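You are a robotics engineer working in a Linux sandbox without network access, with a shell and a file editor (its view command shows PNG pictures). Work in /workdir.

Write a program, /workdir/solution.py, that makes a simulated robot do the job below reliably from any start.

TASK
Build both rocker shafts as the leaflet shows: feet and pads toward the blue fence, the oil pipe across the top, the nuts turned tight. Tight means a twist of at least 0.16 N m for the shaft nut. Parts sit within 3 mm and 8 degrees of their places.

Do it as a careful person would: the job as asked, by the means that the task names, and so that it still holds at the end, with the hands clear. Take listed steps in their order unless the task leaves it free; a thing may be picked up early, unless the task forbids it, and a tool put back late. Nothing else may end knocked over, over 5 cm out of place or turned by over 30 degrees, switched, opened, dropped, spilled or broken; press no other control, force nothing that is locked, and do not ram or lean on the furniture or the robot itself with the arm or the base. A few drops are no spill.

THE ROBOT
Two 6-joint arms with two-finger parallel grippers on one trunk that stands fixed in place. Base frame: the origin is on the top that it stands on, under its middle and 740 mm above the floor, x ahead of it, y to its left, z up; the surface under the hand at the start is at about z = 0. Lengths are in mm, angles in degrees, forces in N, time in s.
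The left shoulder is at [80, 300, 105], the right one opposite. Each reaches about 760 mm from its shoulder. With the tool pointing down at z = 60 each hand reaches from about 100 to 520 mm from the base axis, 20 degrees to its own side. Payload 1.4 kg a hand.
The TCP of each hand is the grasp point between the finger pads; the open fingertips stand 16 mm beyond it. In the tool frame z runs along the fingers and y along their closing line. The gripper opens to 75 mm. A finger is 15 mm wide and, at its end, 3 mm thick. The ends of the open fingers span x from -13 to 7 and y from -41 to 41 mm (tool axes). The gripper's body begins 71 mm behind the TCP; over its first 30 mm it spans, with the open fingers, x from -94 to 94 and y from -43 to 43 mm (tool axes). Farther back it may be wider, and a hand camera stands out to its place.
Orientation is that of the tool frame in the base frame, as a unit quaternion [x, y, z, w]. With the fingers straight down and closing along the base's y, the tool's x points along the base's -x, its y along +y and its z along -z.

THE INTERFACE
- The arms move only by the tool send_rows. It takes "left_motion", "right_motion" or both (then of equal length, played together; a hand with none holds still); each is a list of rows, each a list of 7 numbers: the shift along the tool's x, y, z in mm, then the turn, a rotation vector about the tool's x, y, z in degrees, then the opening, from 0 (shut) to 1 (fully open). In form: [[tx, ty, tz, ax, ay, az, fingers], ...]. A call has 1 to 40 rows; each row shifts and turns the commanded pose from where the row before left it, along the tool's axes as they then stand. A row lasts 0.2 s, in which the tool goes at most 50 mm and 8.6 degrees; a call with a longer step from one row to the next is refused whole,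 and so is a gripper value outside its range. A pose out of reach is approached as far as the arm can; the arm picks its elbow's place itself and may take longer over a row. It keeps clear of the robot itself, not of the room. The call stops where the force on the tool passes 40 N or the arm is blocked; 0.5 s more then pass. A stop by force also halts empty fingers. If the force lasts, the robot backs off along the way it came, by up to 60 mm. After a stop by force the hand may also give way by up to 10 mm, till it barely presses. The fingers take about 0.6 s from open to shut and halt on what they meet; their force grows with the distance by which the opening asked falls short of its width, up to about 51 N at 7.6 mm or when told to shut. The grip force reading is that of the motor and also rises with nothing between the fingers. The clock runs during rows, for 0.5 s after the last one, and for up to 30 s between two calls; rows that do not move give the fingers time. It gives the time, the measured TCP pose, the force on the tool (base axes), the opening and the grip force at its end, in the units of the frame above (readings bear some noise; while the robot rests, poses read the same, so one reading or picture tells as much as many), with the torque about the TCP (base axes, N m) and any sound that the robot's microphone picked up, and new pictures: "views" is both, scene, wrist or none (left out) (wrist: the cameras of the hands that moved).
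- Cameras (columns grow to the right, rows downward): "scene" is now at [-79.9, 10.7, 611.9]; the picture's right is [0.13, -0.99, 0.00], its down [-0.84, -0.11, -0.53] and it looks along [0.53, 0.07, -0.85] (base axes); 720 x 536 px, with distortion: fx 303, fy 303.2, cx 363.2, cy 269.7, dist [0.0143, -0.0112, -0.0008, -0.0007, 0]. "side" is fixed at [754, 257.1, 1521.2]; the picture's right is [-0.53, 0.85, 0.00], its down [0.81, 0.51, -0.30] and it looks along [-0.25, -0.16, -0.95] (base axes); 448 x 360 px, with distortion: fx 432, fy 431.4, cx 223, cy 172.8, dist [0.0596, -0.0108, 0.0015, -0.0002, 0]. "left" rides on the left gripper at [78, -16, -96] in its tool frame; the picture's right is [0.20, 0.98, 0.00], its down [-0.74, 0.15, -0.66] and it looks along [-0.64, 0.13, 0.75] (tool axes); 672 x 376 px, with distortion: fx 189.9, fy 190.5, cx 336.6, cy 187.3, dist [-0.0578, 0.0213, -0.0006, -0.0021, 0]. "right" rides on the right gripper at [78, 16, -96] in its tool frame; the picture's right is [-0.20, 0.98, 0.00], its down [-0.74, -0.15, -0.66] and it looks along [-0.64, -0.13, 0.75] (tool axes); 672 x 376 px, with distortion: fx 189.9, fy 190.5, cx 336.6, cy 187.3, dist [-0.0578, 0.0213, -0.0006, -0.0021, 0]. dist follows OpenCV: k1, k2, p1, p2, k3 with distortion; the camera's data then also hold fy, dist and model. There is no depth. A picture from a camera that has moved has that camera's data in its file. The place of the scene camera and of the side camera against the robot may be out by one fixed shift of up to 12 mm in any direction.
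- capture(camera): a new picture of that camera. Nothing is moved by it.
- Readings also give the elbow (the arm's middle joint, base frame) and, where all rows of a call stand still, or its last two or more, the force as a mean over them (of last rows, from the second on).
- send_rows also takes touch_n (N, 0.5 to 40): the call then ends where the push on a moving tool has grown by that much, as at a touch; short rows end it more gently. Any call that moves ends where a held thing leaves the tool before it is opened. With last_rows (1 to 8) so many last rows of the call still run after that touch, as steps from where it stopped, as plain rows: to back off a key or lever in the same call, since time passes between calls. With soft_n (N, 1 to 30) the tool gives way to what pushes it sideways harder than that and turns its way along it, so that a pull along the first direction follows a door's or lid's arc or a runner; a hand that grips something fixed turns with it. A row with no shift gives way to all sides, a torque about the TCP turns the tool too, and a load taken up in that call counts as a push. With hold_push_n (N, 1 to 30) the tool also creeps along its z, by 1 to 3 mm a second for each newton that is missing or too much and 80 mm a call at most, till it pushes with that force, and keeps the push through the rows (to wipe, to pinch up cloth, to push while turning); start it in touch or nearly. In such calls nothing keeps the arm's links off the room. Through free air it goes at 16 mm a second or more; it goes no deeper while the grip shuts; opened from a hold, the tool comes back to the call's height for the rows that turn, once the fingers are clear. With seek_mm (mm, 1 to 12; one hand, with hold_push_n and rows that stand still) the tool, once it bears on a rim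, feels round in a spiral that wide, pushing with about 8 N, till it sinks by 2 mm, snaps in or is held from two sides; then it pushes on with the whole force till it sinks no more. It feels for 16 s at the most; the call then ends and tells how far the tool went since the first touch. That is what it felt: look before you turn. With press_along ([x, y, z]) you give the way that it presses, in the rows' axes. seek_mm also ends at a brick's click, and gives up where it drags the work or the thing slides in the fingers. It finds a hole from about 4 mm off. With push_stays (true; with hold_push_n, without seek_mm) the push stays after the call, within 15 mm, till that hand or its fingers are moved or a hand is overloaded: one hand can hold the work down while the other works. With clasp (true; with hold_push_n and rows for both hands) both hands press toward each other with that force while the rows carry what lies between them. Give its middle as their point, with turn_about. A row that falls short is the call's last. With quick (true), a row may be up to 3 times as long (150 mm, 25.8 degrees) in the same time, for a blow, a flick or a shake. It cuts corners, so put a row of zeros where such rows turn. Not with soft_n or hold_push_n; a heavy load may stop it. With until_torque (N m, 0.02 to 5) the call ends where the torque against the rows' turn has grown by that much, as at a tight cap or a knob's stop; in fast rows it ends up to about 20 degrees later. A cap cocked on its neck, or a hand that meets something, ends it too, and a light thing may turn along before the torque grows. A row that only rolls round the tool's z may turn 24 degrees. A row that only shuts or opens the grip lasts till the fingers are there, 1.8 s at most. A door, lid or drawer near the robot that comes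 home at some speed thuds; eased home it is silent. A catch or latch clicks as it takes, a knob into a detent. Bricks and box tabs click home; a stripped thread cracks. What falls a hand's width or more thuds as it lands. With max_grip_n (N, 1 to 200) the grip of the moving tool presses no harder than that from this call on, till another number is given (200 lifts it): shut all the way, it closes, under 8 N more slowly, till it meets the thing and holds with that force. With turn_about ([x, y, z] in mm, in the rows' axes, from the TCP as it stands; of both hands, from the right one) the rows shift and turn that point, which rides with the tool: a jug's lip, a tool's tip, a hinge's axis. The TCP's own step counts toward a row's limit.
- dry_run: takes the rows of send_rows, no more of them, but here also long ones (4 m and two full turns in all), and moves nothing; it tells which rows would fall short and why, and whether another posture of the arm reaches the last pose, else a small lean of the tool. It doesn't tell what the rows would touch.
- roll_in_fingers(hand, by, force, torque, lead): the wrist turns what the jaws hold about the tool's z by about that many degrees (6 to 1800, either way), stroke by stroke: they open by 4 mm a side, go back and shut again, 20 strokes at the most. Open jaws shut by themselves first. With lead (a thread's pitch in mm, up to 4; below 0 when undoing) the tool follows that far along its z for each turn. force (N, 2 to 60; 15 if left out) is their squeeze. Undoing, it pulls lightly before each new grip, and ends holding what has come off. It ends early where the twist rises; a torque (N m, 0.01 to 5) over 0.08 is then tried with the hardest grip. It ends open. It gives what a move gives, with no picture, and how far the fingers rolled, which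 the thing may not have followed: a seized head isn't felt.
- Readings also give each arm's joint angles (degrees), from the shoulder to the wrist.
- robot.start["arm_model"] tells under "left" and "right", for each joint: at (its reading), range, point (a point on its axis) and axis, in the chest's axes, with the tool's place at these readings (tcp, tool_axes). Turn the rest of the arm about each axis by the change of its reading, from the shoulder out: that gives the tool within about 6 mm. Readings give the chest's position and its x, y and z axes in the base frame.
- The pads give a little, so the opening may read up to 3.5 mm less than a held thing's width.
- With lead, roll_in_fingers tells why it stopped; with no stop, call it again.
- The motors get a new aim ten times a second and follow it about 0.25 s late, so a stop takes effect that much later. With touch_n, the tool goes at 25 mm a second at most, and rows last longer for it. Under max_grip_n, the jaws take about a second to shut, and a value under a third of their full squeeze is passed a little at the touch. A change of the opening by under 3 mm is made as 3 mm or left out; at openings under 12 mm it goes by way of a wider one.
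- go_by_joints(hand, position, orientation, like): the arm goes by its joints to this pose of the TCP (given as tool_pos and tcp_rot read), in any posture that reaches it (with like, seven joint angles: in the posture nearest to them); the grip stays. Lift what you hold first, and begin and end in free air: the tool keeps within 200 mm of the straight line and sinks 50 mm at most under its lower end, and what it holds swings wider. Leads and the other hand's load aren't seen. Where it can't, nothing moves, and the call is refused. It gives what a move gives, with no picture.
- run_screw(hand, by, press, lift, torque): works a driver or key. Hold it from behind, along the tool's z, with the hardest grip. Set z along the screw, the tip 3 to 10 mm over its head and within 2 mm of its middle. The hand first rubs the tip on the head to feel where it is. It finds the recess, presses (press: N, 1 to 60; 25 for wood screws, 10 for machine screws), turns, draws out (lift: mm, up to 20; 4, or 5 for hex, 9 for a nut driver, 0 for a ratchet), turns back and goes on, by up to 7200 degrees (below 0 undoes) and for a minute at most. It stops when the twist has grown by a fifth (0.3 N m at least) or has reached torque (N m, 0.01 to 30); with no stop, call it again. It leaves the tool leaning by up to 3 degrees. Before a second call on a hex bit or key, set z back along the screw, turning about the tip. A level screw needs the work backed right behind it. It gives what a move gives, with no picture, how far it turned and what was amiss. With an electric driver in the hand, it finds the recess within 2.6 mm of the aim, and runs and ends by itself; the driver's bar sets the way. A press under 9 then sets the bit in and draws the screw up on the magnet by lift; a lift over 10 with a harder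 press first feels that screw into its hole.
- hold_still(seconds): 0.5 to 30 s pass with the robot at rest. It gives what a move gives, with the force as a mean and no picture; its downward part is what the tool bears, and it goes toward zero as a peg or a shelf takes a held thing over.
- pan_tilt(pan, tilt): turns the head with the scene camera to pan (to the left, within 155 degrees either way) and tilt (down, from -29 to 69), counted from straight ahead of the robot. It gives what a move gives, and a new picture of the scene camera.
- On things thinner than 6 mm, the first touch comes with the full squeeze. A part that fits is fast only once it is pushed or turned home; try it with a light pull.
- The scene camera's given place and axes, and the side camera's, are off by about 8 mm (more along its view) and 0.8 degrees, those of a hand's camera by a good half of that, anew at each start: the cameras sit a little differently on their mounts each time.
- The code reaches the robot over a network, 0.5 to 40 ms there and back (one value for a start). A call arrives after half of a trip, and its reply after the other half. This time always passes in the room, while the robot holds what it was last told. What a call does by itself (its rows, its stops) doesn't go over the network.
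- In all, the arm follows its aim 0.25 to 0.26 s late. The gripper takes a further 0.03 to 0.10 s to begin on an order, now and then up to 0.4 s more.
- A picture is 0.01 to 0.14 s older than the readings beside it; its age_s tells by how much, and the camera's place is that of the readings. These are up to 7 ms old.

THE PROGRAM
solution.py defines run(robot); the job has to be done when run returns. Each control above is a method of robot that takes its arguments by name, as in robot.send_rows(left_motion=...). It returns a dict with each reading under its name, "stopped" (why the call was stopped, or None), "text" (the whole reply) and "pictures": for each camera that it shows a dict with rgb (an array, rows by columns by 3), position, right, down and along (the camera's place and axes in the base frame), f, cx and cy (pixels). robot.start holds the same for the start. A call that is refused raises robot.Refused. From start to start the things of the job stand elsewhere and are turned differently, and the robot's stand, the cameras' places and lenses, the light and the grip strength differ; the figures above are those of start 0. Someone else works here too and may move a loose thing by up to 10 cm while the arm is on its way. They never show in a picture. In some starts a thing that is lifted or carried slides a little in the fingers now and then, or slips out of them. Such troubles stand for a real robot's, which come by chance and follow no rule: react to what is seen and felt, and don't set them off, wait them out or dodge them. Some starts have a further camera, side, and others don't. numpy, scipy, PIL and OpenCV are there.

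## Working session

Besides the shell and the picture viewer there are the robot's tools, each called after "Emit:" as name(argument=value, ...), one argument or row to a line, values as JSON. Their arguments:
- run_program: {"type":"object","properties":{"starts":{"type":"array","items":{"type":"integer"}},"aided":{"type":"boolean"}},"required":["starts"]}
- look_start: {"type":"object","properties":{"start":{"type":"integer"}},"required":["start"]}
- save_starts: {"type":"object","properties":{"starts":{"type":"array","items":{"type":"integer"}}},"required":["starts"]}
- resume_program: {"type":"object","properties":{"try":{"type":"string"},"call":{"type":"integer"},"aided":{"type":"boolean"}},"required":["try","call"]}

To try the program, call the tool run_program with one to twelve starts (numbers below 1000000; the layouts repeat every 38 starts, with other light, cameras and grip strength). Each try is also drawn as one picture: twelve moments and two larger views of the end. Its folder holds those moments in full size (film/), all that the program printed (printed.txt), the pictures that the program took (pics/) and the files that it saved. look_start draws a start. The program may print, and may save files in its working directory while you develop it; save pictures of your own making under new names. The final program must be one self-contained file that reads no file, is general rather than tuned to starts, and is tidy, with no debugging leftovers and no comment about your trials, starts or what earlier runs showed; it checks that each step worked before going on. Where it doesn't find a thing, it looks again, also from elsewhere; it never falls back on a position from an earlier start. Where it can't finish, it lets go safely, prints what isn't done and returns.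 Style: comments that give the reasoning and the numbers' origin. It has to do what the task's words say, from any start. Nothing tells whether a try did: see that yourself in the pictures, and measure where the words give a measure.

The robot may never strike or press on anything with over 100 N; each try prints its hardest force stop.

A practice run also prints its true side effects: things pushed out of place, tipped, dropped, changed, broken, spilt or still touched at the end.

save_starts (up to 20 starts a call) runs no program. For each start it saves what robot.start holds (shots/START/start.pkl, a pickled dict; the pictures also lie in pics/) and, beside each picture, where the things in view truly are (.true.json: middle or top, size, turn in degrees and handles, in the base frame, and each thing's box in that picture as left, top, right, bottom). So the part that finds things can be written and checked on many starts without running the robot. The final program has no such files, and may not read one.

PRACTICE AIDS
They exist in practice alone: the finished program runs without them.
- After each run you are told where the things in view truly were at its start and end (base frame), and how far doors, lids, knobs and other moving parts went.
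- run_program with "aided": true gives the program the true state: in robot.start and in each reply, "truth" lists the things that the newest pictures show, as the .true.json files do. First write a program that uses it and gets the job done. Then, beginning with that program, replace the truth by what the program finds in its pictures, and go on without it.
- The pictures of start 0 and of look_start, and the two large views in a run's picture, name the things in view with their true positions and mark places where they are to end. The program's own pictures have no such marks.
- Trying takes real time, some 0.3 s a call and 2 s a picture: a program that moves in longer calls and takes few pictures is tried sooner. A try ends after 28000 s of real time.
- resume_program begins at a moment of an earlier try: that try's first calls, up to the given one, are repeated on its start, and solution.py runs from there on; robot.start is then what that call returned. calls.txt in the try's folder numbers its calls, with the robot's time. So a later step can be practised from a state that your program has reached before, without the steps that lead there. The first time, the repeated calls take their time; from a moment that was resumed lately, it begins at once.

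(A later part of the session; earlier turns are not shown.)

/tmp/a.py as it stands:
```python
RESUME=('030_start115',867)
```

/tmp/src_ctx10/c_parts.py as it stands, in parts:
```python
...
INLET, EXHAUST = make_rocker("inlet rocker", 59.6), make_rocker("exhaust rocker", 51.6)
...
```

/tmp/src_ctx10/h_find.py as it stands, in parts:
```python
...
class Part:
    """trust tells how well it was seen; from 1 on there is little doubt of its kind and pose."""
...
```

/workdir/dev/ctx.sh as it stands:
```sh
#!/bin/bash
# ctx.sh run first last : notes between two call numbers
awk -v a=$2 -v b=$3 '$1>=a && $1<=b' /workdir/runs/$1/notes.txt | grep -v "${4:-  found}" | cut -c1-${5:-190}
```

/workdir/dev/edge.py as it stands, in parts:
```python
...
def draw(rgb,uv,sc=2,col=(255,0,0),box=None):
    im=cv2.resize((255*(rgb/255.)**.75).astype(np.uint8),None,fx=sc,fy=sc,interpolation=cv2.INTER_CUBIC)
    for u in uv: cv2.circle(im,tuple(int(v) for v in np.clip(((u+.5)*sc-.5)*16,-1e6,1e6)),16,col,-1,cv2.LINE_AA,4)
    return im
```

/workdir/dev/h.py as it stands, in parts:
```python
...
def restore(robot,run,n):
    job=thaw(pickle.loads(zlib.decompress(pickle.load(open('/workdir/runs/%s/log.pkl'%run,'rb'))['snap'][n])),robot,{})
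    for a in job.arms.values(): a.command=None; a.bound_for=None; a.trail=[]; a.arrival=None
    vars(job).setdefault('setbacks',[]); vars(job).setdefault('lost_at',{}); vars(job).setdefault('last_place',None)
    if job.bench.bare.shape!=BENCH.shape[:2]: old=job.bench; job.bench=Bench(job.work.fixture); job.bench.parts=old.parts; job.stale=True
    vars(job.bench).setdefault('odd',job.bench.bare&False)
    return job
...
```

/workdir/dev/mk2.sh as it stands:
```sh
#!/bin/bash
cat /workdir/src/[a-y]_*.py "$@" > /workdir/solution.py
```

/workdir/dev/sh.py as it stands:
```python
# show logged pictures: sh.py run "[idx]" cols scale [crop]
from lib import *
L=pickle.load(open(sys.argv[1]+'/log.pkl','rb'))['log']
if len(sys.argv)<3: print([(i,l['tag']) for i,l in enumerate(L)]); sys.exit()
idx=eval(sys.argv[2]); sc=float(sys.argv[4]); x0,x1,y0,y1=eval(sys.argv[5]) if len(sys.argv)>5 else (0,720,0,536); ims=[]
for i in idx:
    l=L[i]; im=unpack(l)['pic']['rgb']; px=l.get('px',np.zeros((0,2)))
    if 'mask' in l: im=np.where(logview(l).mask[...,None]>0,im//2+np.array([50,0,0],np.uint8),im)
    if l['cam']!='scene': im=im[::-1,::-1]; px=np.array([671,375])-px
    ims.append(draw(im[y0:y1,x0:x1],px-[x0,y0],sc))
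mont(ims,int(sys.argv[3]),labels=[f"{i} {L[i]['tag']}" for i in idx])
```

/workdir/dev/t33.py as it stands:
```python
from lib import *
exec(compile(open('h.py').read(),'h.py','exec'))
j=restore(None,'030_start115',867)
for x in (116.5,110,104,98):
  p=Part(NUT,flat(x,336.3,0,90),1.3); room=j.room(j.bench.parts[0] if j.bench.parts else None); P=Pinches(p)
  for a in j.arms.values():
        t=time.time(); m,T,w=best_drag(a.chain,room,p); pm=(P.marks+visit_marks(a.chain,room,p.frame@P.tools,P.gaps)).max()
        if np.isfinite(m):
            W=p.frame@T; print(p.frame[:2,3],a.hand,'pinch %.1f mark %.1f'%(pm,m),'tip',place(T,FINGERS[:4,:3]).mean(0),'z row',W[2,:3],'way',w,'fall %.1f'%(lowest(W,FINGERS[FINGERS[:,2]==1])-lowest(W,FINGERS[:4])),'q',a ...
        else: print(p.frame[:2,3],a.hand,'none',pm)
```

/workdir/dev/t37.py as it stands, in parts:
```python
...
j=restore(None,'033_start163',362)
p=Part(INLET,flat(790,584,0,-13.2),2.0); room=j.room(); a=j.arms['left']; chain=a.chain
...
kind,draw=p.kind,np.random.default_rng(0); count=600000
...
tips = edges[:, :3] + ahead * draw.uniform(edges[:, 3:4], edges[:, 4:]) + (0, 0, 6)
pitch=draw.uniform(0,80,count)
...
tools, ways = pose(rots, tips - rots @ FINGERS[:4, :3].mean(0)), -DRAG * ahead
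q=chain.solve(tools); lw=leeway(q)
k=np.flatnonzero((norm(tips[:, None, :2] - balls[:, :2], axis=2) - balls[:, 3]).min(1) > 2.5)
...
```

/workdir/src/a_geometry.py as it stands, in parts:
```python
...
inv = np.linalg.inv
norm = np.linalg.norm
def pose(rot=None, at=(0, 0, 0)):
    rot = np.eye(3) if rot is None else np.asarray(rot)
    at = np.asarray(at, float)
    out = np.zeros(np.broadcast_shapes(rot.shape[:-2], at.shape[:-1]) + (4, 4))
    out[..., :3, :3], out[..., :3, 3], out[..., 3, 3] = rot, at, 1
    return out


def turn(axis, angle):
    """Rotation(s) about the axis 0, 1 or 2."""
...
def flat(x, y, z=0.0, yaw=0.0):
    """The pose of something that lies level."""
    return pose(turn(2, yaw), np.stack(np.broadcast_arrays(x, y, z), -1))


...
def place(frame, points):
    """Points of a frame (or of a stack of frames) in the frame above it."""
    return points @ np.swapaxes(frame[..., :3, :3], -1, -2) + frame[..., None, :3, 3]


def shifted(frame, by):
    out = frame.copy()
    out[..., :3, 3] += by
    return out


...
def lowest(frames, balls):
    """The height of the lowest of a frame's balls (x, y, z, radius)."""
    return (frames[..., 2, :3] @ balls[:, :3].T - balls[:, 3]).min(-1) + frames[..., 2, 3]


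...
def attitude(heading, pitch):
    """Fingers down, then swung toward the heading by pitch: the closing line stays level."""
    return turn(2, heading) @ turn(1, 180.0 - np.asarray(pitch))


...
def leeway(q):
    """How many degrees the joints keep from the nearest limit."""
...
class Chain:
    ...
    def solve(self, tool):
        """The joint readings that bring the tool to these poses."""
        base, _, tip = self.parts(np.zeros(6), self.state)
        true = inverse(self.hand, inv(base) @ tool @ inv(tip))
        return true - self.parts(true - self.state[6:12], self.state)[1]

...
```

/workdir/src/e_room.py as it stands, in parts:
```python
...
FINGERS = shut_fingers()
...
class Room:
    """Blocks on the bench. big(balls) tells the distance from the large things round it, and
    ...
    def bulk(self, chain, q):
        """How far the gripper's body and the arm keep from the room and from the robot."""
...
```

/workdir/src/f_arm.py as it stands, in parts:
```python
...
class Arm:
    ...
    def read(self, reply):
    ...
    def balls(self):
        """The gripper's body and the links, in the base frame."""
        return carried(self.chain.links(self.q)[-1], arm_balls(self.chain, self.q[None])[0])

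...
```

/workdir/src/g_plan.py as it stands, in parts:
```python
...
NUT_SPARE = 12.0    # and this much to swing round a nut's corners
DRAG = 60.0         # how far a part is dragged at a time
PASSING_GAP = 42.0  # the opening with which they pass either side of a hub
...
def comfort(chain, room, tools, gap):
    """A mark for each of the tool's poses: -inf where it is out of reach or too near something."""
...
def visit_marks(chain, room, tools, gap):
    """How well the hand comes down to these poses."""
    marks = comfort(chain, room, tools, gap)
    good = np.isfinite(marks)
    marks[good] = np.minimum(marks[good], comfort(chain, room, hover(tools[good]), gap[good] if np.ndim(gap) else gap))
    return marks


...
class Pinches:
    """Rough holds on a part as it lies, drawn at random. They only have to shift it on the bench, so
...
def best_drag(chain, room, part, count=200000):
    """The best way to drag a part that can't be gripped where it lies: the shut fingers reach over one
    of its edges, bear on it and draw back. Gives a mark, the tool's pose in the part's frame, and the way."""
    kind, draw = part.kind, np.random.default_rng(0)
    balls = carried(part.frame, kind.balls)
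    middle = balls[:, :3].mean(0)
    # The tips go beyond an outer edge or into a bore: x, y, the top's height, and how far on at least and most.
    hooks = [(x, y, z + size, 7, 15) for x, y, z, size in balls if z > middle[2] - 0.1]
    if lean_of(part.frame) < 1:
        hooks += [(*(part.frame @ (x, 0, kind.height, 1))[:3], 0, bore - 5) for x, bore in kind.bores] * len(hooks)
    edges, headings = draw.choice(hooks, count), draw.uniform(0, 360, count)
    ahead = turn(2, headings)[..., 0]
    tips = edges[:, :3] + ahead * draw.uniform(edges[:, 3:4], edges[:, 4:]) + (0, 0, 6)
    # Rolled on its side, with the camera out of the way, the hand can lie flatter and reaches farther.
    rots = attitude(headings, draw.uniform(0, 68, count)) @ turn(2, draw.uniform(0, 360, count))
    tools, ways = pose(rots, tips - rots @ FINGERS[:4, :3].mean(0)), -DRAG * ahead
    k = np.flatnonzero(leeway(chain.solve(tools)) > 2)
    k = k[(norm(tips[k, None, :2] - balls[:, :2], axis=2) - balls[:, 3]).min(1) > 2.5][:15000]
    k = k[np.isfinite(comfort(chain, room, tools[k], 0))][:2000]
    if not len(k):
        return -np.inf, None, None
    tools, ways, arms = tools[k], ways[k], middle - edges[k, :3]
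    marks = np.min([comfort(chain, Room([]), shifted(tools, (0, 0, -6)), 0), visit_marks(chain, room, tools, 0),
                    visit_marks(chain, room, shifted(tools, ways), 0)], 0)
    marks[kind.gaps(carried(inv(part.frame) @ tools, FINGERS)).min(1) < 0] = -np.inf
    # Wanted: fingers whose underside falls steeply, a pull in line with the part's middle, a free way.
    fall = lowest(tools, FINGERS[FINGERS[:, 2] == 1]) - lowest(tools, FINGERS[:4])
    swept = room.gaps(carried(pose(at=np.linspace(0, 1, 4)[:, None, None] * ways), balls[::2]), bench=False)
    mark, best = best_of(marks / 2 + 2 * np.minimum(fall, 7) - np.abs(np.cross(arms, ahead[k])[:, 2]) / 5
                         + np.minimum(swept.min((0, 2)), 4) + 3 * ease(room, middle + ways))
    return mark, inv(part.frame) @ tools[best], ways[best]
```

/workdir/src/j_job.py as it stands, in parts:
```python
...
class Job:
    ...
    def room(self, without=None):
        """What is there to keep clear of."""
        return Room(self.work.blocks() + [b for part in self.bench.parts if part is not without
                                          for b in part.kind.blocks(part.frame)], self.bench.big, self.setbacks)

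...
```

```bash
cd /workdir; cat src/f_arm.py
```

```text
# ----------------------------------------------------------------------------
# One arm: moves that allow for its joints' friction, and pictures that correct its readings.
# ----------------------------------------------------------------------------
class Trouble(Exception):
    """A step didn't work out; the caller looks again and tries anew."""


FULL_GAP = 75.0
SLACK = 4.0         # a lean of the tool that does no harm in close work
BACKLASH = np.array([0.2, 0.04, 0.03, 0.04, 0.05, 0.03])    # degrees each way, seen in pictures


class Arm:
    def __init__(self, robot, hand):
        self.robot, self.hand, self.chain = robot, hand, Chain(hand)
        self.sample_view = View(robot.start["pictures"][hand])
        self.mount, _ = fit_mount(self.sample_view, hand, robot.start[hand + "_finger_gap"])
        self.sample_view.cover_gripper(self.mount, FULL_GAP)
        self.opening = FULL_GAP
        self.arrival = None     # the posture in free air from which the present close work began
        self.bound_for = None   # the posture for which it last set out
        self.trail = []         # and the way that it took
        self.play, self.motors = np.zeros(6), None
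        self.read(robot.start)
        self.command = None     # the commanded joints; unknown at first and after a stop

    def read(self, reply):
        rot = Rotation.from_quat(reply[self.hand + "_tcp_rot"]).as_matrix()
        motors = inverse(self.hand, pose(rot, reply[self.hand + "_tool_pos"]))
        if self.motors is not None:
            self.play = np.clip(self.play + motors - self.motors, -BACKLASH, BACKLASH)
            self.chain.moved(norm((motors - self.motors) * JOINT_TRAVEL))
        self.motors, self.q = motors, motors - self.play
        self.gap = reply[self.hand + "_finger_gap"]
        self.force = np.array(reply[self.hand + "_wrist_force"])
        self.torque = np.array(reply[self.hand + "_wrist_torque"])

    @property
    def tool(self):
        return self.chain.tool(self.q)

    def lag(self, q, way):
        """By how much the joints trail their command (degrees) when they have moved this way.

        It is friction, which grows with a joint's load, and a little sag; fitted to many stops.
        """
        levers = gravity_levers(self.hand, q)
        return (way * ([0.38, 0.45, 0.55, 0.62, 0.5, 0.65] + np.abs(levers) * [0, 0.95, 1.05, 0, 5, 0])
                - levers * [0, 0.35, 0.5, 2, 10, 0])

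    def rest_command(self):
        """Rows count from the commanded pose, which can't be read: set it to where the arm is."""
        tool = forward(self.hand, np.clip(self.motors, JOINT_LOW + 1, JOINT_HIGH - 1))
        like = [*self.motors[:2], 0.0, *self.motors[2:]]
        self.command = inverse(self.hand, tool)
        try:
            self.read(self.robot.go_by_joints(
                hand=self.hand, position=tool[:3, 3].tolist(), like=[float(a) for a in like],
                orientation=Rotation.from_matrix(tool[:3, :3]).as_quat().tolist()))
        except self.robot.Refused:
            pass    # the command stays, and after a stop that is close to the arm's pose anyway

    def send(self, commands, **options):
        """One row for each set of commanded joints. Tells whether a stop asked for has ended it."""
        commands = self.split(np.clip(commands, JOINT_LOW + 0.1, JOINT_HIGH - 0.1))
        poses = forward(self.hand, np.vstack([self.command, commands]))
        rows = np.c_[six(inv(poses[:-1]) @ poses[1:]), np.full(len(commands), self.opening / FULL_GAP)]
        for k in range(0, len(rows), 40):
            reply = self.robot.send_rows(**{self.hand + "_motion": rows[k:k + 40].tolist()}, **options)
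            self.read(reply)
            if reply["stopped"]:
                self.rest_command()
                if options.keys() & {"touch_n", "until_torque"}:
                    return True
                raise Trouble("the %s arm was stopped: %s" % (self.hand, reply["stopped"]))
            for words, what in (("out of reach", "fell short"), ("leant on", "touched something")):
                if words in reply["text"]:
                    self.rest_command()
                    raise Trouble("the %s arm %s" % (self.hand, what))
        self.command = commands[-1]
        return False

    def follow(self, postures, stride, rest=3, **options):
        """Go through closely spaced postures at stride mm a row, easing in and out, and rest.

        Each joint's command leads by its lag. A joint that goes on the way it came keeps the lag
        that it has, for the first degrees.
        """
        if self.command is None:
            self.rest_command()
        postures = np.vstack([self.q, postures])
        moves = six(inv(forward(self.hand, postures[:-1])) @ forward(self.hand, postures[1:]))
        # A row may turn 8.6 degrees and go 50 mm, so a degree counts like 6 mm.
        way = np.r_[0, np.cumsum(np.maximum(norm(moves[:, :3], axis=1), 6 * norm(moves[:, 3:], axis=1)))]
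        count = int(way[-1] / stride) + 2
        speeds = np.minimum(1, np.minimum(np.arange(count) + 1, count - np.arange(count)) / 2.2)
        marks = np.cumsum(speeds) / speeds.sum() * way[-1]
        stations = np.array([np.interp(marks, way, joint) for joint in postures.T]).T
        lag = self.command - self.motors
        came = np.sign(lag) * (np.abs(lag) > 0.5 * np.abs(self.lag(self.q, np.sign(lag))))
        extra = np.clip(lag - self.lag(self.q, came), -0.5, 0.5)
        at, command, commands = self.q.copy(), self.command.copy(), []
        for station in stations:
            moving = np.abs(station - at) * JOINT_TRAVEL > 0.4
            going = np.sign(station - at)
            extra = extra * np.where(moving, (going == came) * np.exp(-np.abs(station - at) / 12), 1)
            command = np.where(moving, station + going * BACKLASH + self.lag(station, going) + extra, command)
            at = np.where(moving, station, at)
            commands.append(command)
        return self.send(commands + [command] * rest, **options)

    def split(self, commands):
        """Halve the rows that are too long for the robot."""
        commands = np.vstack([self.command, commands])
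        while True:
            poses = forward(self.hand, commands)
            moves = six(inv(poses[:-1]) @ poses[1:])
            long = np.flatnonzero((norm(moves[:, :3], axis=1) > 49) | (norm(moves[:, 3:], axis=1) > 8.5))
            if not len(long):
                return commands[1:]
            commands = np.insert(commands, long + 1, (commands[long] + commands[long + 1]) / 2, 0)

    def travel(self, goal, room, balls=None, stride=40):
        """Go to the posture goal by a clear way."""
        fingers, self.bound_for = finger_balls(self.gap), goal
        every = fingers if balls is None else np.vstack([fingers, balls])
        for margin in (25, 12):
            way = find_way(room, self.chain, self.q, goal, every, margin)
            if way is not None:
                self.trail = way
                return self.go_through(way[1:], stride)
        if goal is not PARKING[self.hand] or not self.trail:
            raise Trouble("no clear way for the %s arm" % self.hand)
        # Boxed in: back the way it came, and anew from there.
        back, self.trail = self.trail[::-1], []
        self.go_through(back, stride)
        self.travel(goal, room, balls, stride)

    def go_through(self, postures, stride=40):
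        self.arrival = None
        self.follow(np.vstack([joint_line(a, b, 8)[1:] for a, b in zip([self.q, *postures], postures)]), stride)
        self.arrival = postures[-1]

    def go_to(self, tool, room, balls=None, slack=SLACK):
        self.travel(self.postures(tool[None], slack)[0], room, balls)

    def back_out(self):
        """Leave close work the way it was begun, upward first."""
        if self.arrival is not None:
            there, tool = self.arrival, self.chain.tool(self.arrival)
            with suppress(Trouble):
                self.glide(shifted(self.tool, (0, 0, np.clip(tool[2, 3] - self.tool[2, 3], 0, 20))), tool, slack=30)
                return
            self.go_through([there], 10)

    def balls(self):
        """The gripper's body and the links, in the base frame."""
        return carried(self.chain.links(self.q)[-1], arm_balls(self.chain, self.q[None])[0])

    def postures(self, tools, slack):
        """The joint angles for these true poses. Where one is out of reach, the tool leans by up to slack."""
        postures, least = self.chain.solve(tools), min(0.5, leeway(self.q))
        axes = turn(2, postures[-1, 0]).T
        for lean in np.linspace(0, slack, 16)[1:]:
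            for swing in Rotation.from_rotvec(lean * np.vstack([axes, -axes]), degrees=True).as_matrix():
                out = leeway(postures) < least
                if not out.any():
                    return postures
                postures[out] = self.chain.solve(pose(swing @ tools[out, :3, :3], tools[out, :3, 3]))
        raise Trouble("the %s arm can't reach there" % self.hand)

    def glide(self, *tools, stride=8, slack=SLACK, **options):
        """Go through these true poses in straight lines."""
        poses = [self.tool]
        for tool in tools:
            poses += list(between(poses[-1], tool, int(norm(six(inv(poses[-1]) @ tool)) / 3) + 1))
        return self.follow(self.postures(np.array(poses[1:]), slack), stride, **options)

    def settle(self, tool, within=1.5, tries=4):
        """Nudge the joints through their friction till the tool is at this pose. In free air only.

        The shoulder and the elbow stick and slip in jumps of 3 mm or so; what is left after them
        is taken out by the wrist, at the price of a slight tilt.
        """
        for _ in range(tries):
            off = tool[:3, 3] - self.tool[:3, 3]
            if norm(off * (1, 1, 0.6)) < within:
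                break
            need = self.chain.solve(tool) - self.q
            need[:3] *= np.abs(need[:3]) > (0.25, 0.35, 0.35)
            slopes = (self.chain.tool(self.q + np.eye(6)) - self.tool)[:, :3, 3].T
            left, wrist = (off - slopes @ need) * (1, 1, 0.3), slopes[:, 3:5] * np.c_[[1, 1, 0.3]]
            need[3:5] += np.linalg.solve(wrist.T @ wrist + np.eye(2), wrist.T @ left)
            way = np.sign(need)
            # A joint that turns back is asked a little too little, so that it doesn't overshoot.
            lead = way * np.maximum((self.command - self.motors) * way, 0.8 * self.lag(self.q, way) * way)
            self.send([np.where(np.abs(need) * JOINT_TRAVEL > 0.35,
                                self.q + need + way * BACKLASH + lead,
                                self.motors + 0.8 * (self.command - self.motors))] * 3)

    def grip(self, opening, **options):
        if self.command is None:
            self.rest_command()
        self.opening = opening
        self.send(np.array([self.command] * 2), **options)

    def look(self):
        """A picture of the hand camera, placed by what is known of the arm so far."""
        view = View(self.robot.capture(camera=self.hand)["pictures"][self.hand])
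        view.cover_gripper(self.mount, self.gap)
        view.frame = self.tool @ self.mount
        return view

    def sight(self, view, shape, frame, free=(1e-3, 1e-3, 1e-3), blockers=(), search=None):
        """Fit a shape that lies at about frame, with this spread of x, y and yaw."""
        tool, prior = self.tool, np.zeros((9, 9))
        prior[:6, :6], prior[6:, 6:] = self.chain.doubt(self.q), np.diag(np.square(free))
        fit = Fit(view, shape, lambda x: inv(tool @ nudge(x[..., :6]) @ self.mount)
                  @ slid(frame, x[..., 6], x[..., 7], x[..., 8]), prior, blockers)
        if search:
            fit.search(search)
        return fit.refine()

    def learn(self, fit):
        """Correct the arm by a fit from sight; gives the shape's pose."""
        self.chain.learn(self.q, fit.x[:6], fit.covariance()[:6, :6])
        fit.view.frame = self.tool @ self.mount
        return fit.view.frame @ fit.frame_of(fit.x)
```

```bash
cd /workdir/dev; export OMP_NUM_THREADS=1; cat >> t37.py <<'EOF'
kk=k[lw[k]>2]
c0=comfort(chain,room,tools[kk],0); kk=kk[np.isfinite(c0)]
T=tools[kk]; W=ways[kk]
a1=comfort(chain, Room([]), shifted(T, (0, 0, -6)), 0); a2=visit_marks(chain, room, T, 0); a3=visit_marks(chain, room, shifted(T, W), 0)
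for i in np.argsort(pitch[kk])[:40]:
    qq=chain.solve(shifted(T[i],W[i]))[None]
    print('%.1f'%pitch[kk[i]],place(inv(p.frame),tips[kk[i]][None])[0],q[kk[i]],'%.1f %.1f %.1f'%(a1[i],a2[i],a3[i]),qq[0],room.bulk(chain,qq),room.tips(chain,shifted(T[i],W[i])[None],FINGERS,False))
print(best_drag(chain,room,p))
print([(x.kind.name,x.frame[:2,3]) for x in j.bench.parts])
EOF
python t37.py | tail -48; python sh.py ../runs/033_start163 "[111,141]" 1 1.5
```

```text
    56.764595366917334 29.850923735645885 [-40.3  11.   21. ] [  25.8   77.8   29.1   17.9   -3.8 -111.1]
    56.99859380821433 37.20109333805563 [-47.9  18.6  21. ] [  24.7   75.3   34.2   15.5  -10.9 -115.6]
    58.459035876698024 32.30268063706034 [-46.7  16.   21. ] [ 26.3  82.9  16.3  23.9  -5.5 -85.7]
56.8 [-40.3  11.   21. ] [  25.8   77.8   29.1   17.9   -3.8 -111.1] 12.6 14.0 -inf [  25.3   56.6   71.4   -3.3   -4.2 -111.4] [3.4] [17.]
57.0 [-47.9  18.6  21. ] [  24.7   75.3   34.2   15.5  -10.9 -115.6] 11.7 -inf -inf [  23.3   56.2   72.4   -3.3  -12.  -116.4] [-2.2] [14.8]
59.2 [-48.9  17.   21. ] [  25.2   73.3   39.6    9.8   -9.5 -109. ] 15.3 16.2 -inf [  24.    55.7   74.8   -7.7  -10.5 -109.6] [2.6] [16.7]
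59.9 [-38.3  14.6  21. ] [  24.5   78.3   28.5   15.2  -10.4 -100. ] 16.2 16.6 17.4 [  23.2   57.3   70.7   -5.8  -11.5 -100.7] [9.4] [21.7]
60.3 [-46.7  19.5  21. ] [  22.4   78.    28.3   17.1  -21.8 -101.5] 18.4 -inf -inf [  19.7   58.    68.2   -2.1  -24.  -103.1] [10.9] [25.8]
60.3 [-39.4   9.5  21. ] [ 20.7  77.1  31.4  13.1   2.1 103.2] 16.3 17.3 -inf [ 21.   56.7  72.2  -7.3   2.4 103.4] [4.1] [15.1]
61.1 [-40.9  10.2  21. ] [ 26.5  77.9  28.9  13.6  -2.2 -84.5] 19.0 18.6 -inf [ 26.2  56.7  71.4  -7.7  -2.4 -84.6] [14.] [19.3]
62.2 [-37.9  10.4  21. ] [20.6 78.3 28.9 12.4  2.2 92.8] 18.1 16.1 -inf [21.  57.2 71.5 -8.8  2.5 93. ] [11.8] [12.]
62.4 [-38.6  11.1  21. ] [ 26.5  77.9  30.2  14.8  25.  113.8] 15.0 -inf -inf [ 29.6  59.2  67.7  -3.   27.6 115.6] [2.3] [19.3]
62.6 [-39.2   9.7  21. ] [  25.7   73.9   41.     4.    -4.5 -102. ] -inf 19.1 -inf [  25.1   56.6   75.9  -13.5   -5.  -102.3] [0.4] [15.6]
62.7 [-40.7  19.1  21. ] [  23.5   75.4   37.7    6.7  -15.7 -107.3] 15.4 -inf -inf [  21.5   57.9   73.1  -10.9  -17.4 -108.3] [-3.9] [16.7]
62.9 [-50.7  18.8  21. ] [ 21.6  74.7  36.4  10.3 -25.4 -98. ] 21.3 -inf -inf [ 18.6  57.9  70.1  -5.7 -28.  -99.8] [1.4] [26.2]
64.0 [-40.9  19.6  21. ] [  27.8   77.2   35.7    4.6    1.5 -100. ] -inf 15.6 17.6 [ 28.   58.5  73.8 -14.7   1.7 -99.9] [6.6] [12.4]
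64.2 [-33.5  12.1  21. ] [21.4 79.3 27.8 10.8  5.9 88.6] 16.5 18.0 -inf [ 22.2  57.8  71.  -10.8   6.6  89. ] [9.8] [9.6]
64.2 [-49.   17.5  21. ] [ 24.5  76.   31.5  10.3 -12.3 -63.6] 19.7 19.9 20.7 [ 23.   56.   71.3  -9.3 -13.6 -64.3] [14.3] [19.2]
64.6 [-36.5  16.1  21. ] [  24.7   75.3   39.7    2.1   -9.3 -102. ] -inf 17.0 -inf [  23.6   57.9   75.   -15.7  -10.3 -102.5] [-1.8] [14.4]
65.2 [-47.9  20.3  21. ] [ 23.6  76.3  32.1   9.  -17.1 -68.3] 19.8 20.8 20.1 [ 21.5  56.9  70.7 -10.  -18.9 -69.3] [12.7] [24.7]
65.2 [-38.4  11.6  21. ] [25.7 77.1 31.8 10.3 22.6 92.6] 16.1 18.3 21.4 [28.5 58.3 69.2 -7.7 25.  94.1] [16.] [19.9]
65.3 [-39.3  13.4  21. ] [22.6 75.4 36.3  5.3  9.1 87.5] 19.1 21.3 -inf [ 23.7  56.9  73.5 -13.2  10.2  88.1] [9.8] [8.7]
66.1 [-41.4  19.1  21. ] [ 28.   76.4  38.6   0.3   2.2 -95.9] -inf 17.3 -inf [ 28.3  58.7  75.  -18.2   2.5 -95.8] [5.3] [10.4]
66.2 [-38.3  12.   21. ] [ 24.7  73.7  42.6  -0.8  -9.4 -90.4] 20.4 20.4 -inf [ 23.5  57.1  76.3 -17.8 -10.4 -90.9] [5.1] [17.8]
66.4 [-48.7  17.8  21. ] [ 24.7  72.3  43.2  -0.1 -12.4 -77.8] 21.2 21.8 -inf [ 23.2  55.9  76.3 -16.5 -13.8 -78.4] [6.1] [17.4]
66.5 [-45.9  16.2  21. ] [ 26.7  75.2  36.1   3.7  -2.6 -63.5] 20.5 20.5 19.7 [ 26.4  56.3  73.9 -15.2  -2.8 -63.6] [12.4] [7.7]
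66.6 [-35.4  15.1  21. ] [22.7 78.1 30.5  7.1  9.7 78.9] -inf 13.5 -inf [ 23.9  57.8  71.4 -13.3  10.8  79.4] [7.8] [7.7]
66.6 [-48.4  17.6  21. ] [ 25.   73.3  39.7   2.1 -10.4 -66.3] 22.2 22.1 18.6 [ 23.8  55.8  74.8 -15.3 -11.6 -66.8] [9.] [15.6]
66.9 [-39.5  12.   21. ] [ 24.8  73.2  43.7  -0.5  18.3 103.4] 18.7 19.1 -inf [ 27.1  57.5  75.4 -16.1  20.4 104.5] [-0.6] [12.9]
67.1 [-37.8  10.9  21. ] [20.1 75.2 39.9 -0.3 -0.1 92.3] 19.7 18.7 -inf [ 20.1  57.7  75.5 -18.4  -0.1  92.3] [3.] [6.]
67.1 [-43.6  19.3  21. ] [ 25.8  75.6  35.9   3.   -6.8 -67. ] 19.8 21.0 19.2 [ 25.   56.9  73.6 -15.9  -7.5 -67.3] [10.4] [12.4]
67.5 [-45.7  19.4  21. ] [ 26.2  74.3  39.6   0.2  -6.  -70. ] 20.9 21.8 18.4 [ 25.4  56.6  75.2 -17.7  -6.7 -70.3] [8.5] [10.7]
67.9 [-43.6  20.4  21. ] [ 25.2  73.5  44.   -3.7 -10.4 -87.2] 19.3 19.9 -inf [ 23.9  57.4  76.9 -20.4 -11.6 -87.7] [3.7] [14.4]
68.0 [-46.1  16.8  21. ] [ 26.   72.3  46.   -4.9  -6.8 -82.5] 19.4 20.2 -inf [ 25.1  56.5  78.2 -21.2  -7.6 -82.8] [2.2] [11.9]
68.2 [-37.7  14.8  21. ] [21.8 74.3 43.7 -4.2  5.8 99.6] -inf 19.1 -inf [ 22.5  58.   77.1 -21.2   6.5  99.9] [-4.9] [6.6]
68.4 [-36.1  12.1  21. ] [ 26.   75.   40.8   0.1  23.7 102.7] 18.8 18.5 -inf [ 28.8  59.2  72.8 -15.5  26.2 104. ] [0.2] [15.2]
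68.4 [-38.4  19.5  21. ] [ 25.3  76.1  37.3  -0.1  -8.5 -74.4] 18.8 21.1 17.8 [ 24.3  58.   74.  -18.7  -9.4 -74.8] [7.] [16.2]
68.6 [-29.    9.8  21. ] [ 23.6  78.8  29.9   4.5 -10.1 -61.2] 15.2 17.3 19.3 [ 22.4  58.3  71.3 -16.3 -11.2 -61.6] [10.7] [25.4]
68.7 [-42.2  19.6  21. ] [ 21.3  75.6  39.    0.4 -25.6 -86.1] 18.9 20.7 -inf [ 18.4  59.4  71.7 -15.5 -28.3 -87.5] [-2.6] [28.3]
69.0 [-30.8  10.4  21. ] [ 19.5  79.6  30.    5.8 -28.7 -82.3] 14.8 13.2 -inf [ 16.3  61.1  67.2 -12.2 -31.7 -83.9] [-17.9] [39.3]
69.1 [-29.4   9.6  21. ] [ 23.7  76.3  37.2  -0.9 -10.9 -73.8] 18.4 20.7 18.0 [ 22.4  58.3  73.8 -19.3 -12.1 -74.3] [7.5] [24.3]
69.1 [-36.3  10.4  21. ] [ 28.1  78.5  32.7   6.3  33.1 101.8] 15.2 16.0 17.5 [ 31.8  61.8  66.3  -9.4  36.4 103.9] [6.1] [21.2]
69.2 [-47.3  17.9  21. ] [ 26.2  72.1  47.5  -7.2  -6.3 -81.5] 18.7 19.8 -inf [ 25.5  56.7  79.1 -23.3  -7.  -81.7] [0.8] [10.7]
(np.float64(-9.451281820734545), array([[  0.6,  -0.4,   0.7, -50. ],
       [ -0.8,  -0.2,   0.5,   4.1],
       [ -0.1,  -0.9,  -0.4,  27.4],
       [  0. ,   0. ,   0. ,   1. ]]), array([-55.2, -23.5,  -0. ]))
[('pipe', array([275. , 499.5])), ('pedestal', array([197. , 452.5])), ('exhaust rocker', array([590.9, 515.4])), ('nut', array([621.6, 563. ])), ('pedestal', array([514.3, 219.1])), ('washer', array([239.5,  11.2])), ('washer', array([282.7,  54.7])), ('washer', array([235.1,  40.5])), ('washer', array([278.7,  83.8]))]
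```

```bash
cd /workdir/dev; export OMP_NUM_THREADS=1; ./px <<'EOF'
cut('src/g_plan.py','    edges, headings = draw.choice(hooks, count)','    marks = np.min([comfort(chain, Room([])','''    # Drawn at random: the share of that stretch, the heading, the pitch and the roll. Rolled on its
    # side, with the camera out of the way, the hand can lie flatter and reaches farther.
    edges, choice = draw.choice(hooks, count), draw.random((count, 4)) * (1, 360, 68, 360)
    for anew in (True, False):
        ahead = turn(2, choice[:, 1])[..., 0]
        tips = edges[:, :3] + ahead * (edges[:, 3:4] + choice[:, :1] * np.diff(edges[:, 3:])) + (0, 0, 6)
        rots = attitude(choice[:, 1], choice[:, 2]) @ turn(2, choice[:, 3])
        tools = pose(rots, tips - rots @ FINGERS[:4, :3].mean(0))
        k = np.flatnonzero(leeway(chain.solve(tools)) > 2)
        k = k[(norm(tips[k, None, :2] - balls[:, :2], axis=2) - balls[:, 3]).min(1) > 2.5][:10000]
        if not len(k):
            return -np.inf, None, None
        if anew:    # few may be in reach, so more are drawn round those that are
            k = draw.choice(k, count // 4)
            edges, choice = edges[k], choice[k] + draw.normal(size=(len(k), 4)) * (0.3, 6, 3, 20)
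            choice = np.clip(choice, (0, -90, 0, -90), (1, 450, 68, 450))
    k = k[np.isfinite(comfort(chain, room, tools[k], 0))][:2000]
    if not len(k):
        return -np.inf, None, None
    tools, ways, arms = tools[k], -draw.choice(DRAGS, (len(k), 1)) * ahead[k], middle - edges[k, :3]
''')
sub('src/g_plan.py','DRAG = 60.0         # how far a part is dragged at a time','DRAGS = (40, 60)    # how far a part is dragged at a time')
EOF
grep -n "DRAG\b" ../src/*.py; cat > t38.py <<'EOF'
from lib import *
exec(compile(open('h.py').read(),'h.py','exec'))
j=restore(None,'033_start163',362)
for xy in ((790,584),(795,588),(760,570),(740,555),(720,545)):
  p=Part(INLET,flat(*xy,0,-13.2),2.0); room=j.room(); P=Pinches(p)
  for a in j.arms.values():
        t=time.time(); m,T,w=best_drag(a.chain,room,p); pm=(P.marks+visit_marks(a.chain,room,p.frame@P.tools,P.gaps)).max()
        if np.isfinite(m):
            W=p.frame@T; print(p.frame[:2,3],a.hand,'pinch %.1f mark %.1f'%(pm,m),'tip',place(T,FINGERS[:4,:3]).mean(0),'z row',W[2,:3],'way',w,'fall %.1f'%(lowest(W,FINGERS[FINGERS[:,2]==1])-lowest(W,FINGERS[:4])),'q',a.chain.solve(W),'%.1fs'%(time.time()-t))
        else: print(p.frame[:2,3],a.hand,'none',pm)
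EOF
python t38.py; python t33.py
```

```text
../src/j_job.py:394:            note("  shift", mark, arm.hand, part.frame[:2, 3], "lean", lean_of(part.frame), *(["tool", (part.frame @ way[0].tools[way[1]])[2, :3].round(2), "at", way[0].tools[way[1]][:3, 3], "skew", six(way[0].tools[way[1]] @ inv(way[0].held[way[1]]))[3:], "gap", way[0].gaps[way[1]], "to", way[2][:3, 3], "lean", lean_of(way[2])] if move is Hand.shift else ["DRAG", (part.frame @ way[0])[2, :3].round(2), way[0][:3, 3], way[1]]))
[790. 584.] left pinch -inf mark -6.2 tip [-41.   11.4  21. ] z row [-0.1  0.9 -0.5] way [-59.9  -3.5  -0. ] fall 3.9 q [24.9 75.4 34.6 10.5 18.7 98.1] 2.7s
[790. 584.] right none -inf
[795. 588.] left pinch -inf mark -7.2 tip [-39.5   7.9  21. ] z row [ 0.   0.9 -0.5] way [-59.5  -7.6  -0. ] fall 4.1 q [ 23.6  78.5  28.6  13.6  14.  100.8] 2.4s
[795. 588.] right none -inf
[760. 570.] left pinch -inf mark 3.7 tip [-5.4 -0.5 21. ] z row [-0.1  0.8 -0.5] way [-60.   -1.8  -0. ] fall 5.2 q [ 21.9  74.5  31.9  19.5  16.6 100.5] 2.7s
[760. 570.] right none -inf
[740. 555.] left pinch -inf mark 1.8 tip [ 2.4  2.3 22. ] z row [ 0.  -0.8 -0.6] way [-34.3 -20.6  -0. ] fall 6.4 q [ 22.2  72.1  32.6  26.3  -7.3 -96. ] 2.8s
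[740. 555.] right none -inf
[720. 545.] left pinch -inf mark 3.7 tip [ 2.  2. 22.] z row [ 0.  -0.7 -0.7] way [-34. -21.  -0.] fall 7.6 q [ 22.   67.9  36.7  32.2  -7.3 -97.4] 2.9s
[720. 545.] right none -inf
[116.5 336.3] left none -inf
[116.5 336.3] right pinch -inf mark 17.7 tip [ 0.5  0.2 21. ] z row [-0.7  0.3 -0.6] way [ 24.2 -54.9  -0. ] fall 7.5 q [ 74.9  63.6  40.1  34.3 -29.6  -6.6] 1.7s
[110.  336.3] left none -inf
[110.  336.3] right pinch -inf mark 16.8 tip [ 0.1  0.  21. ] z row [-0.7  0.2 -0.6] way [ 24.5 -54.8  -0. ] fall 7.7 q [ 75.8  62.6  41.7  33.8 -29.   -9.4] 1.5s
[104.  336.3] left none -inf
[104.  336.3] right pinch -inf mark 15.1 tip [-0. -0. 21.] z row [-0.7  0.4 -0.6] way [ 28.2 -53.   -0. ] fall 6.6 q [ 74.6  62.2  45.5  28.4 -34.5  -3.2] 1.5s
[ 98.  336.3] left none -inf
[ 98.  336.3] right none -inf
```

View /workdir/v/m.png

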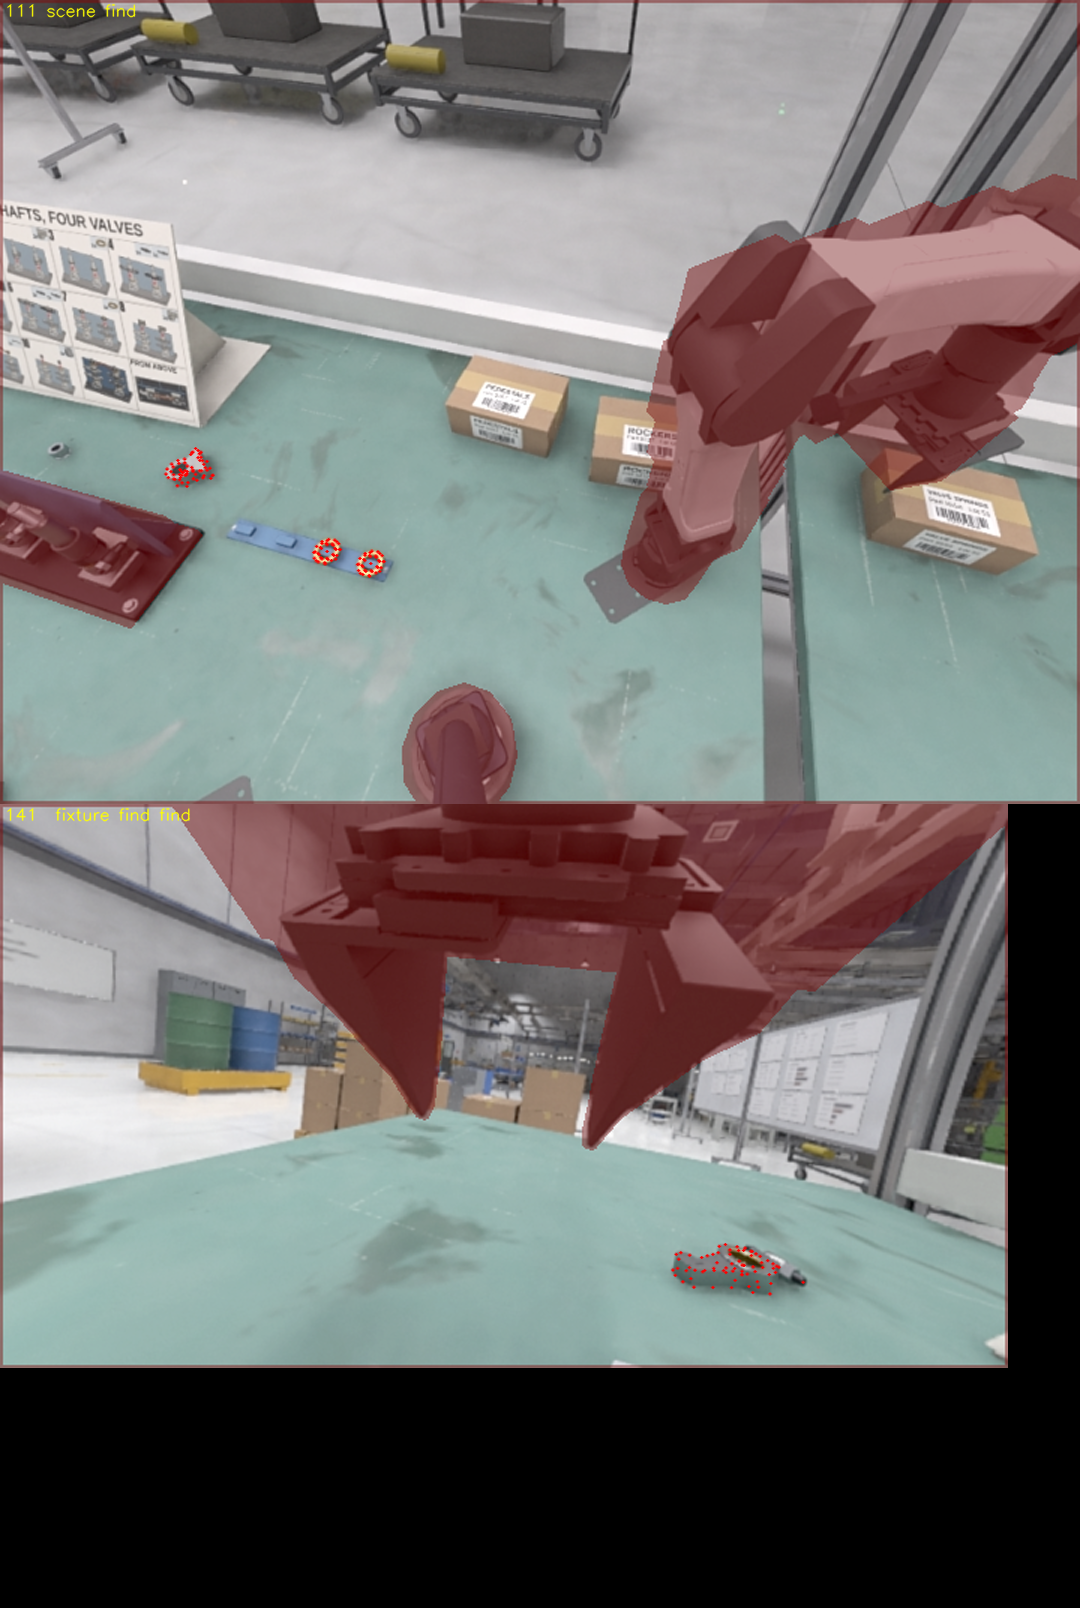

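```bash
cd /workdir/dev; echo "RESUME=('033_start163',362); UPTO=9" > /tmp/a.py; ./mk2.sh h.py /tmp/a.py
```

```text
(no output)
```

Emit:
resume_program(
  try="033_start163",
  call=362,
)

```text
start 163: the program ran to its end; ended at 1977 s after 400 calls; force stops 0; side effects: none; picture: runs/034_start163/film.png
truly, at the start (base frame, mm): shaft pedestal middle [128.0, -19.0, 11.0], turned -32.0 degrees; thrust washer middle [370.0, 158.0, 14.0], turned -135.0 degrees; inlet rocker middle [775.0, 584.0, 8.0], turned -14.0 degrees; spacer sleeve middle [143.0, 237.0, 12.0], turned -176.0 degrees; inlet rocker middle [333.0, 614.0, 8.0], turned -94.0 degrees; thrust washer middle [326.0, 114.0, 14.0], turned -135.0 degrees; shaft pedestal middle [506.0, 213.0, 11.0], turned -173.0 degrees; shaft pedestal middle [251.0, 345.0, 11.0], turned 120.0 degrees; thrust washer middle [282.0, 70.0, 14.0], turned -135.0 degrees; exhaust rocker middle [392.0, 496.0, 8.0], turned 115.0 degrees; spacer sleeve middle [337.0, 401.0, 12.0], turned -92.0 degrees; exhaust rocker middle [582.0, 513.0, 8.0], turned 125.0 degrees; thrust washer middle [238.0, 26.0, 14.0], turned -135.0 degrees; shaft pedestal middle [189.0, 446.0, 11.0], turned 168.0 degrees; oil pipe middle [266.0, 498.0, 12.0], turned -32.0 degrees; shaft nut middle [613.0, 561.0, 8.0], turned 51.0 degrees
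truly, at the end (base frame, mm): shaft pedestal middle [481.0, 388.0, 51.0], turned -136.0 degrees; thrust washer middle [386.0, 301.0, 64.0], turned -136.0 degrees; inlet rocker middle [484.0, 397.0, 114.0], turned -135.0 degrees; spacer sleeve middle [385.0, 300.0, 94.0], turned 115.0 degrees; inlet rocker middle [484.0, 398.0, 74.0], turned -135.0 degrees; thrust washer middle [477.0, 392.0, 64.0], turned 180.0 degrees; shaft pedestal middle [506.0, 213.0, 11.0], turned -173.0 degrees; shaft pedestal middle [390.0, 296.0, 51.0], turned -136.0 degrees; thrust washer middle [282.0, 70.0, 14.0], turned -135.0 degrees; exhaust rocker middle [389.0, 303.0, 74.0], turned -135.0 degrees; spacer sleeve middle [477.0, 393.0, 94.0], turned -108.0 degrees; exhaust rocker middle [544.0, 503.0, 8.0], turned -159.0 degrees; thrust washer middle [238.0, 26.0, 14.0], turned -135.0 degrees; shaft pedestal middle [189.0, 446.0, 11.0], turned 168.0 degrees; oil pipe middle [266.0, 498.0, 12.0], turned -32.0 degrees; shaft nut middle [503.0, 587.0, 8.0], turned 26.0 degrees
Trying again, as no inlet rocker is in sight.
Trying again, as the inlet rocker can't be got into a good grip.
Stopped, as enough. Not fitted: exhaust rocker, washer, washer, pedestal, pedestal, pipe, nut, nut.
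```

```bash
cd /workdir/dev; ./ctx.sh 034_start163 440 2000 "fixture|lookout|survey|found" 260 | head -90
```

```text
 441 p34    fixture [0. 0. 0. 0. 0. 0.] 0.00 0
 441 p34    found inl(793,581)0.86
 441 p34  survey [('inl', 1, 0, 1)]
 441 p34  lookout left 0.01 190.77
 443 p35    fixture [0. 0. 0. 0. 0. 0.] 0.00 0
 443 p35    found sle(563,537)0.60
 443 p35  survey [('inl', 1, 0, 1)]
 443 p35  lookout left 0.01 209.45
 445 p36    fixture [0. 0. 0. 0. 0. 0.] 0.00 0
 445 p36    found nut(621,564)1.06 inl(793,586)0.79
 445 p36  survey [('inl', 1, 0, 1)]
 445 p36  lookout left 0.01 719.47
 447 p37    fixture [ 1.  -0.2 -0.5  0.   0.1 -0.1] 0.71 363
 447 p37    found ped(514,219)1.09
 447 p37  survey [('inl', 1, 0, 1)]
 447 p37  lookout left 0.01 236.99
 449 p38    fixture [-0.4 -0.3  0.1 -0.  -0.1  0.1] 0.74 193
 449 p38    found was(290,69)1.36 ped(509,216)0.68
 449 p38  survey [('inl', 1, 0, 1)]
 449 p38  lookout left 0.01 759.99
 451 p39    fixture [0. 0. 0. 0. 0. 0.] 0.00 0
 451 p39    found pip(277,497)1.20
 451 p39  survey [('inl', 1, 0, 1)]
 451 p39  lookout left 0.01 585.73
 453 p40    fixture [ 0.2 -0.4 -0.3 -0.   0.   0.1] 0.74 240
 453 p40    found pip(273,501)1.16 was(302,531)0.66 was(276,545)0.63
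 453 p40  survey [('inl', 1, 0, 1)]
 453 p40  lookout left 0.01 952.23
 455 p41    fixture [ 0.8  0.9 -0.5  0.1  0.1 -0.1] 0.76 137
 455 p41    found nut(621,560)1.02 exh(588,517)0.93 nut(648,378)0.78
 455 p41  survey [('inl', 1, 0, 1)]
 455 p41  lookout left 0.01 752.61
 457 p42    fixture [ 0.7  0.5 -1.   0.1  0.1  0.1] 0.63 132
 457 p42    found was(329,470)0.83 ped(514,218)0.81
 457 p42  survey [('inl', 1, 0, 1)]
 457 p42  lookout left 0.01 279.44
 459 p43    fixture [ 0.2  0.3 -0.2 -0.   0.  -0. ] 0.78 243
 459 p43    found was(330,466)0.96
 459 p43  survey [('inl', 1, 0, 1)]
 459 p43  lookout left 0.01 248.44
 461 p44    fixture [ 0.4  0.  -0.1 -0.   0.  -0. ] 0.90 38
 461 p44    found pip(272,499)1.50 ped(197,452)1.04
 461 p44  survey [('inl', 1, 0, 1)]
 461 p44  lookout left 0.01 325.85
 463 p45    fixture [ 0.1 -0.2 -0.   0.  -0.  -0. ] 0.77 120
 463 p45    found ped(198,452)0.93 ped(512,218)0.92
 463 p45  survey [('inl', 1, 0, 1)]
 463 p45  lookout left 0.01 367.97
 465 p46    fixture [-0.5 -0.1  0.5 -0.   0.  -0.1] 0.57 186
 465 p46    found pip(273,498)1.36
 465 p46  survey [('inl', 1, 0, 1)]
 465 p46  lookout left 0.01 379.52
 467 p47    fixture [ 0.1  0.1 -0.1 -0.   0.  -0. ] 0.73 193
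 467 p47    found was(291,69)1.14 was(247,25)1.07 was(330,467)0.87
 467 p47  survey [('inl', 1, 0, 1)]
 467 p47  lookout left 0.01 560.22
 469 p48    fixture [ 0.4  0.1 -0.5  0.1  0.1 -0.2] 0.74 251
 469 p48    found exh(588,517)1.14 nut(621,560)0.91
 469 p48  survey [('inl', 1, 0, 1)]
 469 p48  lookout left 0.01 337.44
 471 p49    fixture [-0.5 -0.   0.3 -0.   0.1  0. ] 0.75 291
 471 p49    found exh(588,517)0.73
 471 p49  survey [('inl', 1, 0, 1)]
 471 p49  lookout left 0.01 266.39
 473 p50    fixture [0.3 0.2 0.3 0.1 0.1 0. ] 0.67 175
 473 p50    found ped(198,451)1.07 ped(513,219)1.05 was(329,467)0.89 was(222,517)0.48
 473 p50  survey [('inl', 1, 0, 1)]
 473 p50  lookout left 0.01 173.79
 475 p51    fixture [-0.2  0.3  0.  -0.1  0.   0. ] 0.73 292
 475 p51    found was(290,69)1.16 was(247,25)1.10
 475 p51  survey [('inl', 1, 0, 1)]
 475 p51  lookout left 0.01 226.17
 477 p52    fixture [ 0.2  0.2 -0.1 -0.   0.1  0. ] 0.77 150
 477 p52    found
 477 p52  survey [('inl', 1, 0, 1)]
 477 p52  lookout left 0.01 224.19
 479 p53    fixture [-0.5 -0.1  0.  -0.  -0.   0.1] 0.75 204
 479 p53    found was(290,70)0.98
 479 p53  survey [('inl', 1, 0, 1)]
 479 p53  lookout left 0.01 214.52
 481 p54    fixture [-0.2  0.4 -0.1  0.1 -0.1 -0. ] 0.78 223
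 481 p54    found was(329,464)0.76
 481 p54  survey [('inl', 1, 0, 1)]
 481 p54  lookout left 0.01 193.19
 483 p55    fixture [-0.3 -0.1  0.2  0.1  0.  -0. ] 0.74 269
 483 p55    found
 483 p55  survey [('inl', 1, 0, 1)]
 483 p55  lookout left 0.01 371.74
 485 p56    fixture [ 0.2 -0.1  0.2 -0.   0.1  0. ] 0.75 183
 485 p56    found ped(198,452)1.06 ped(513,219)1.00
```

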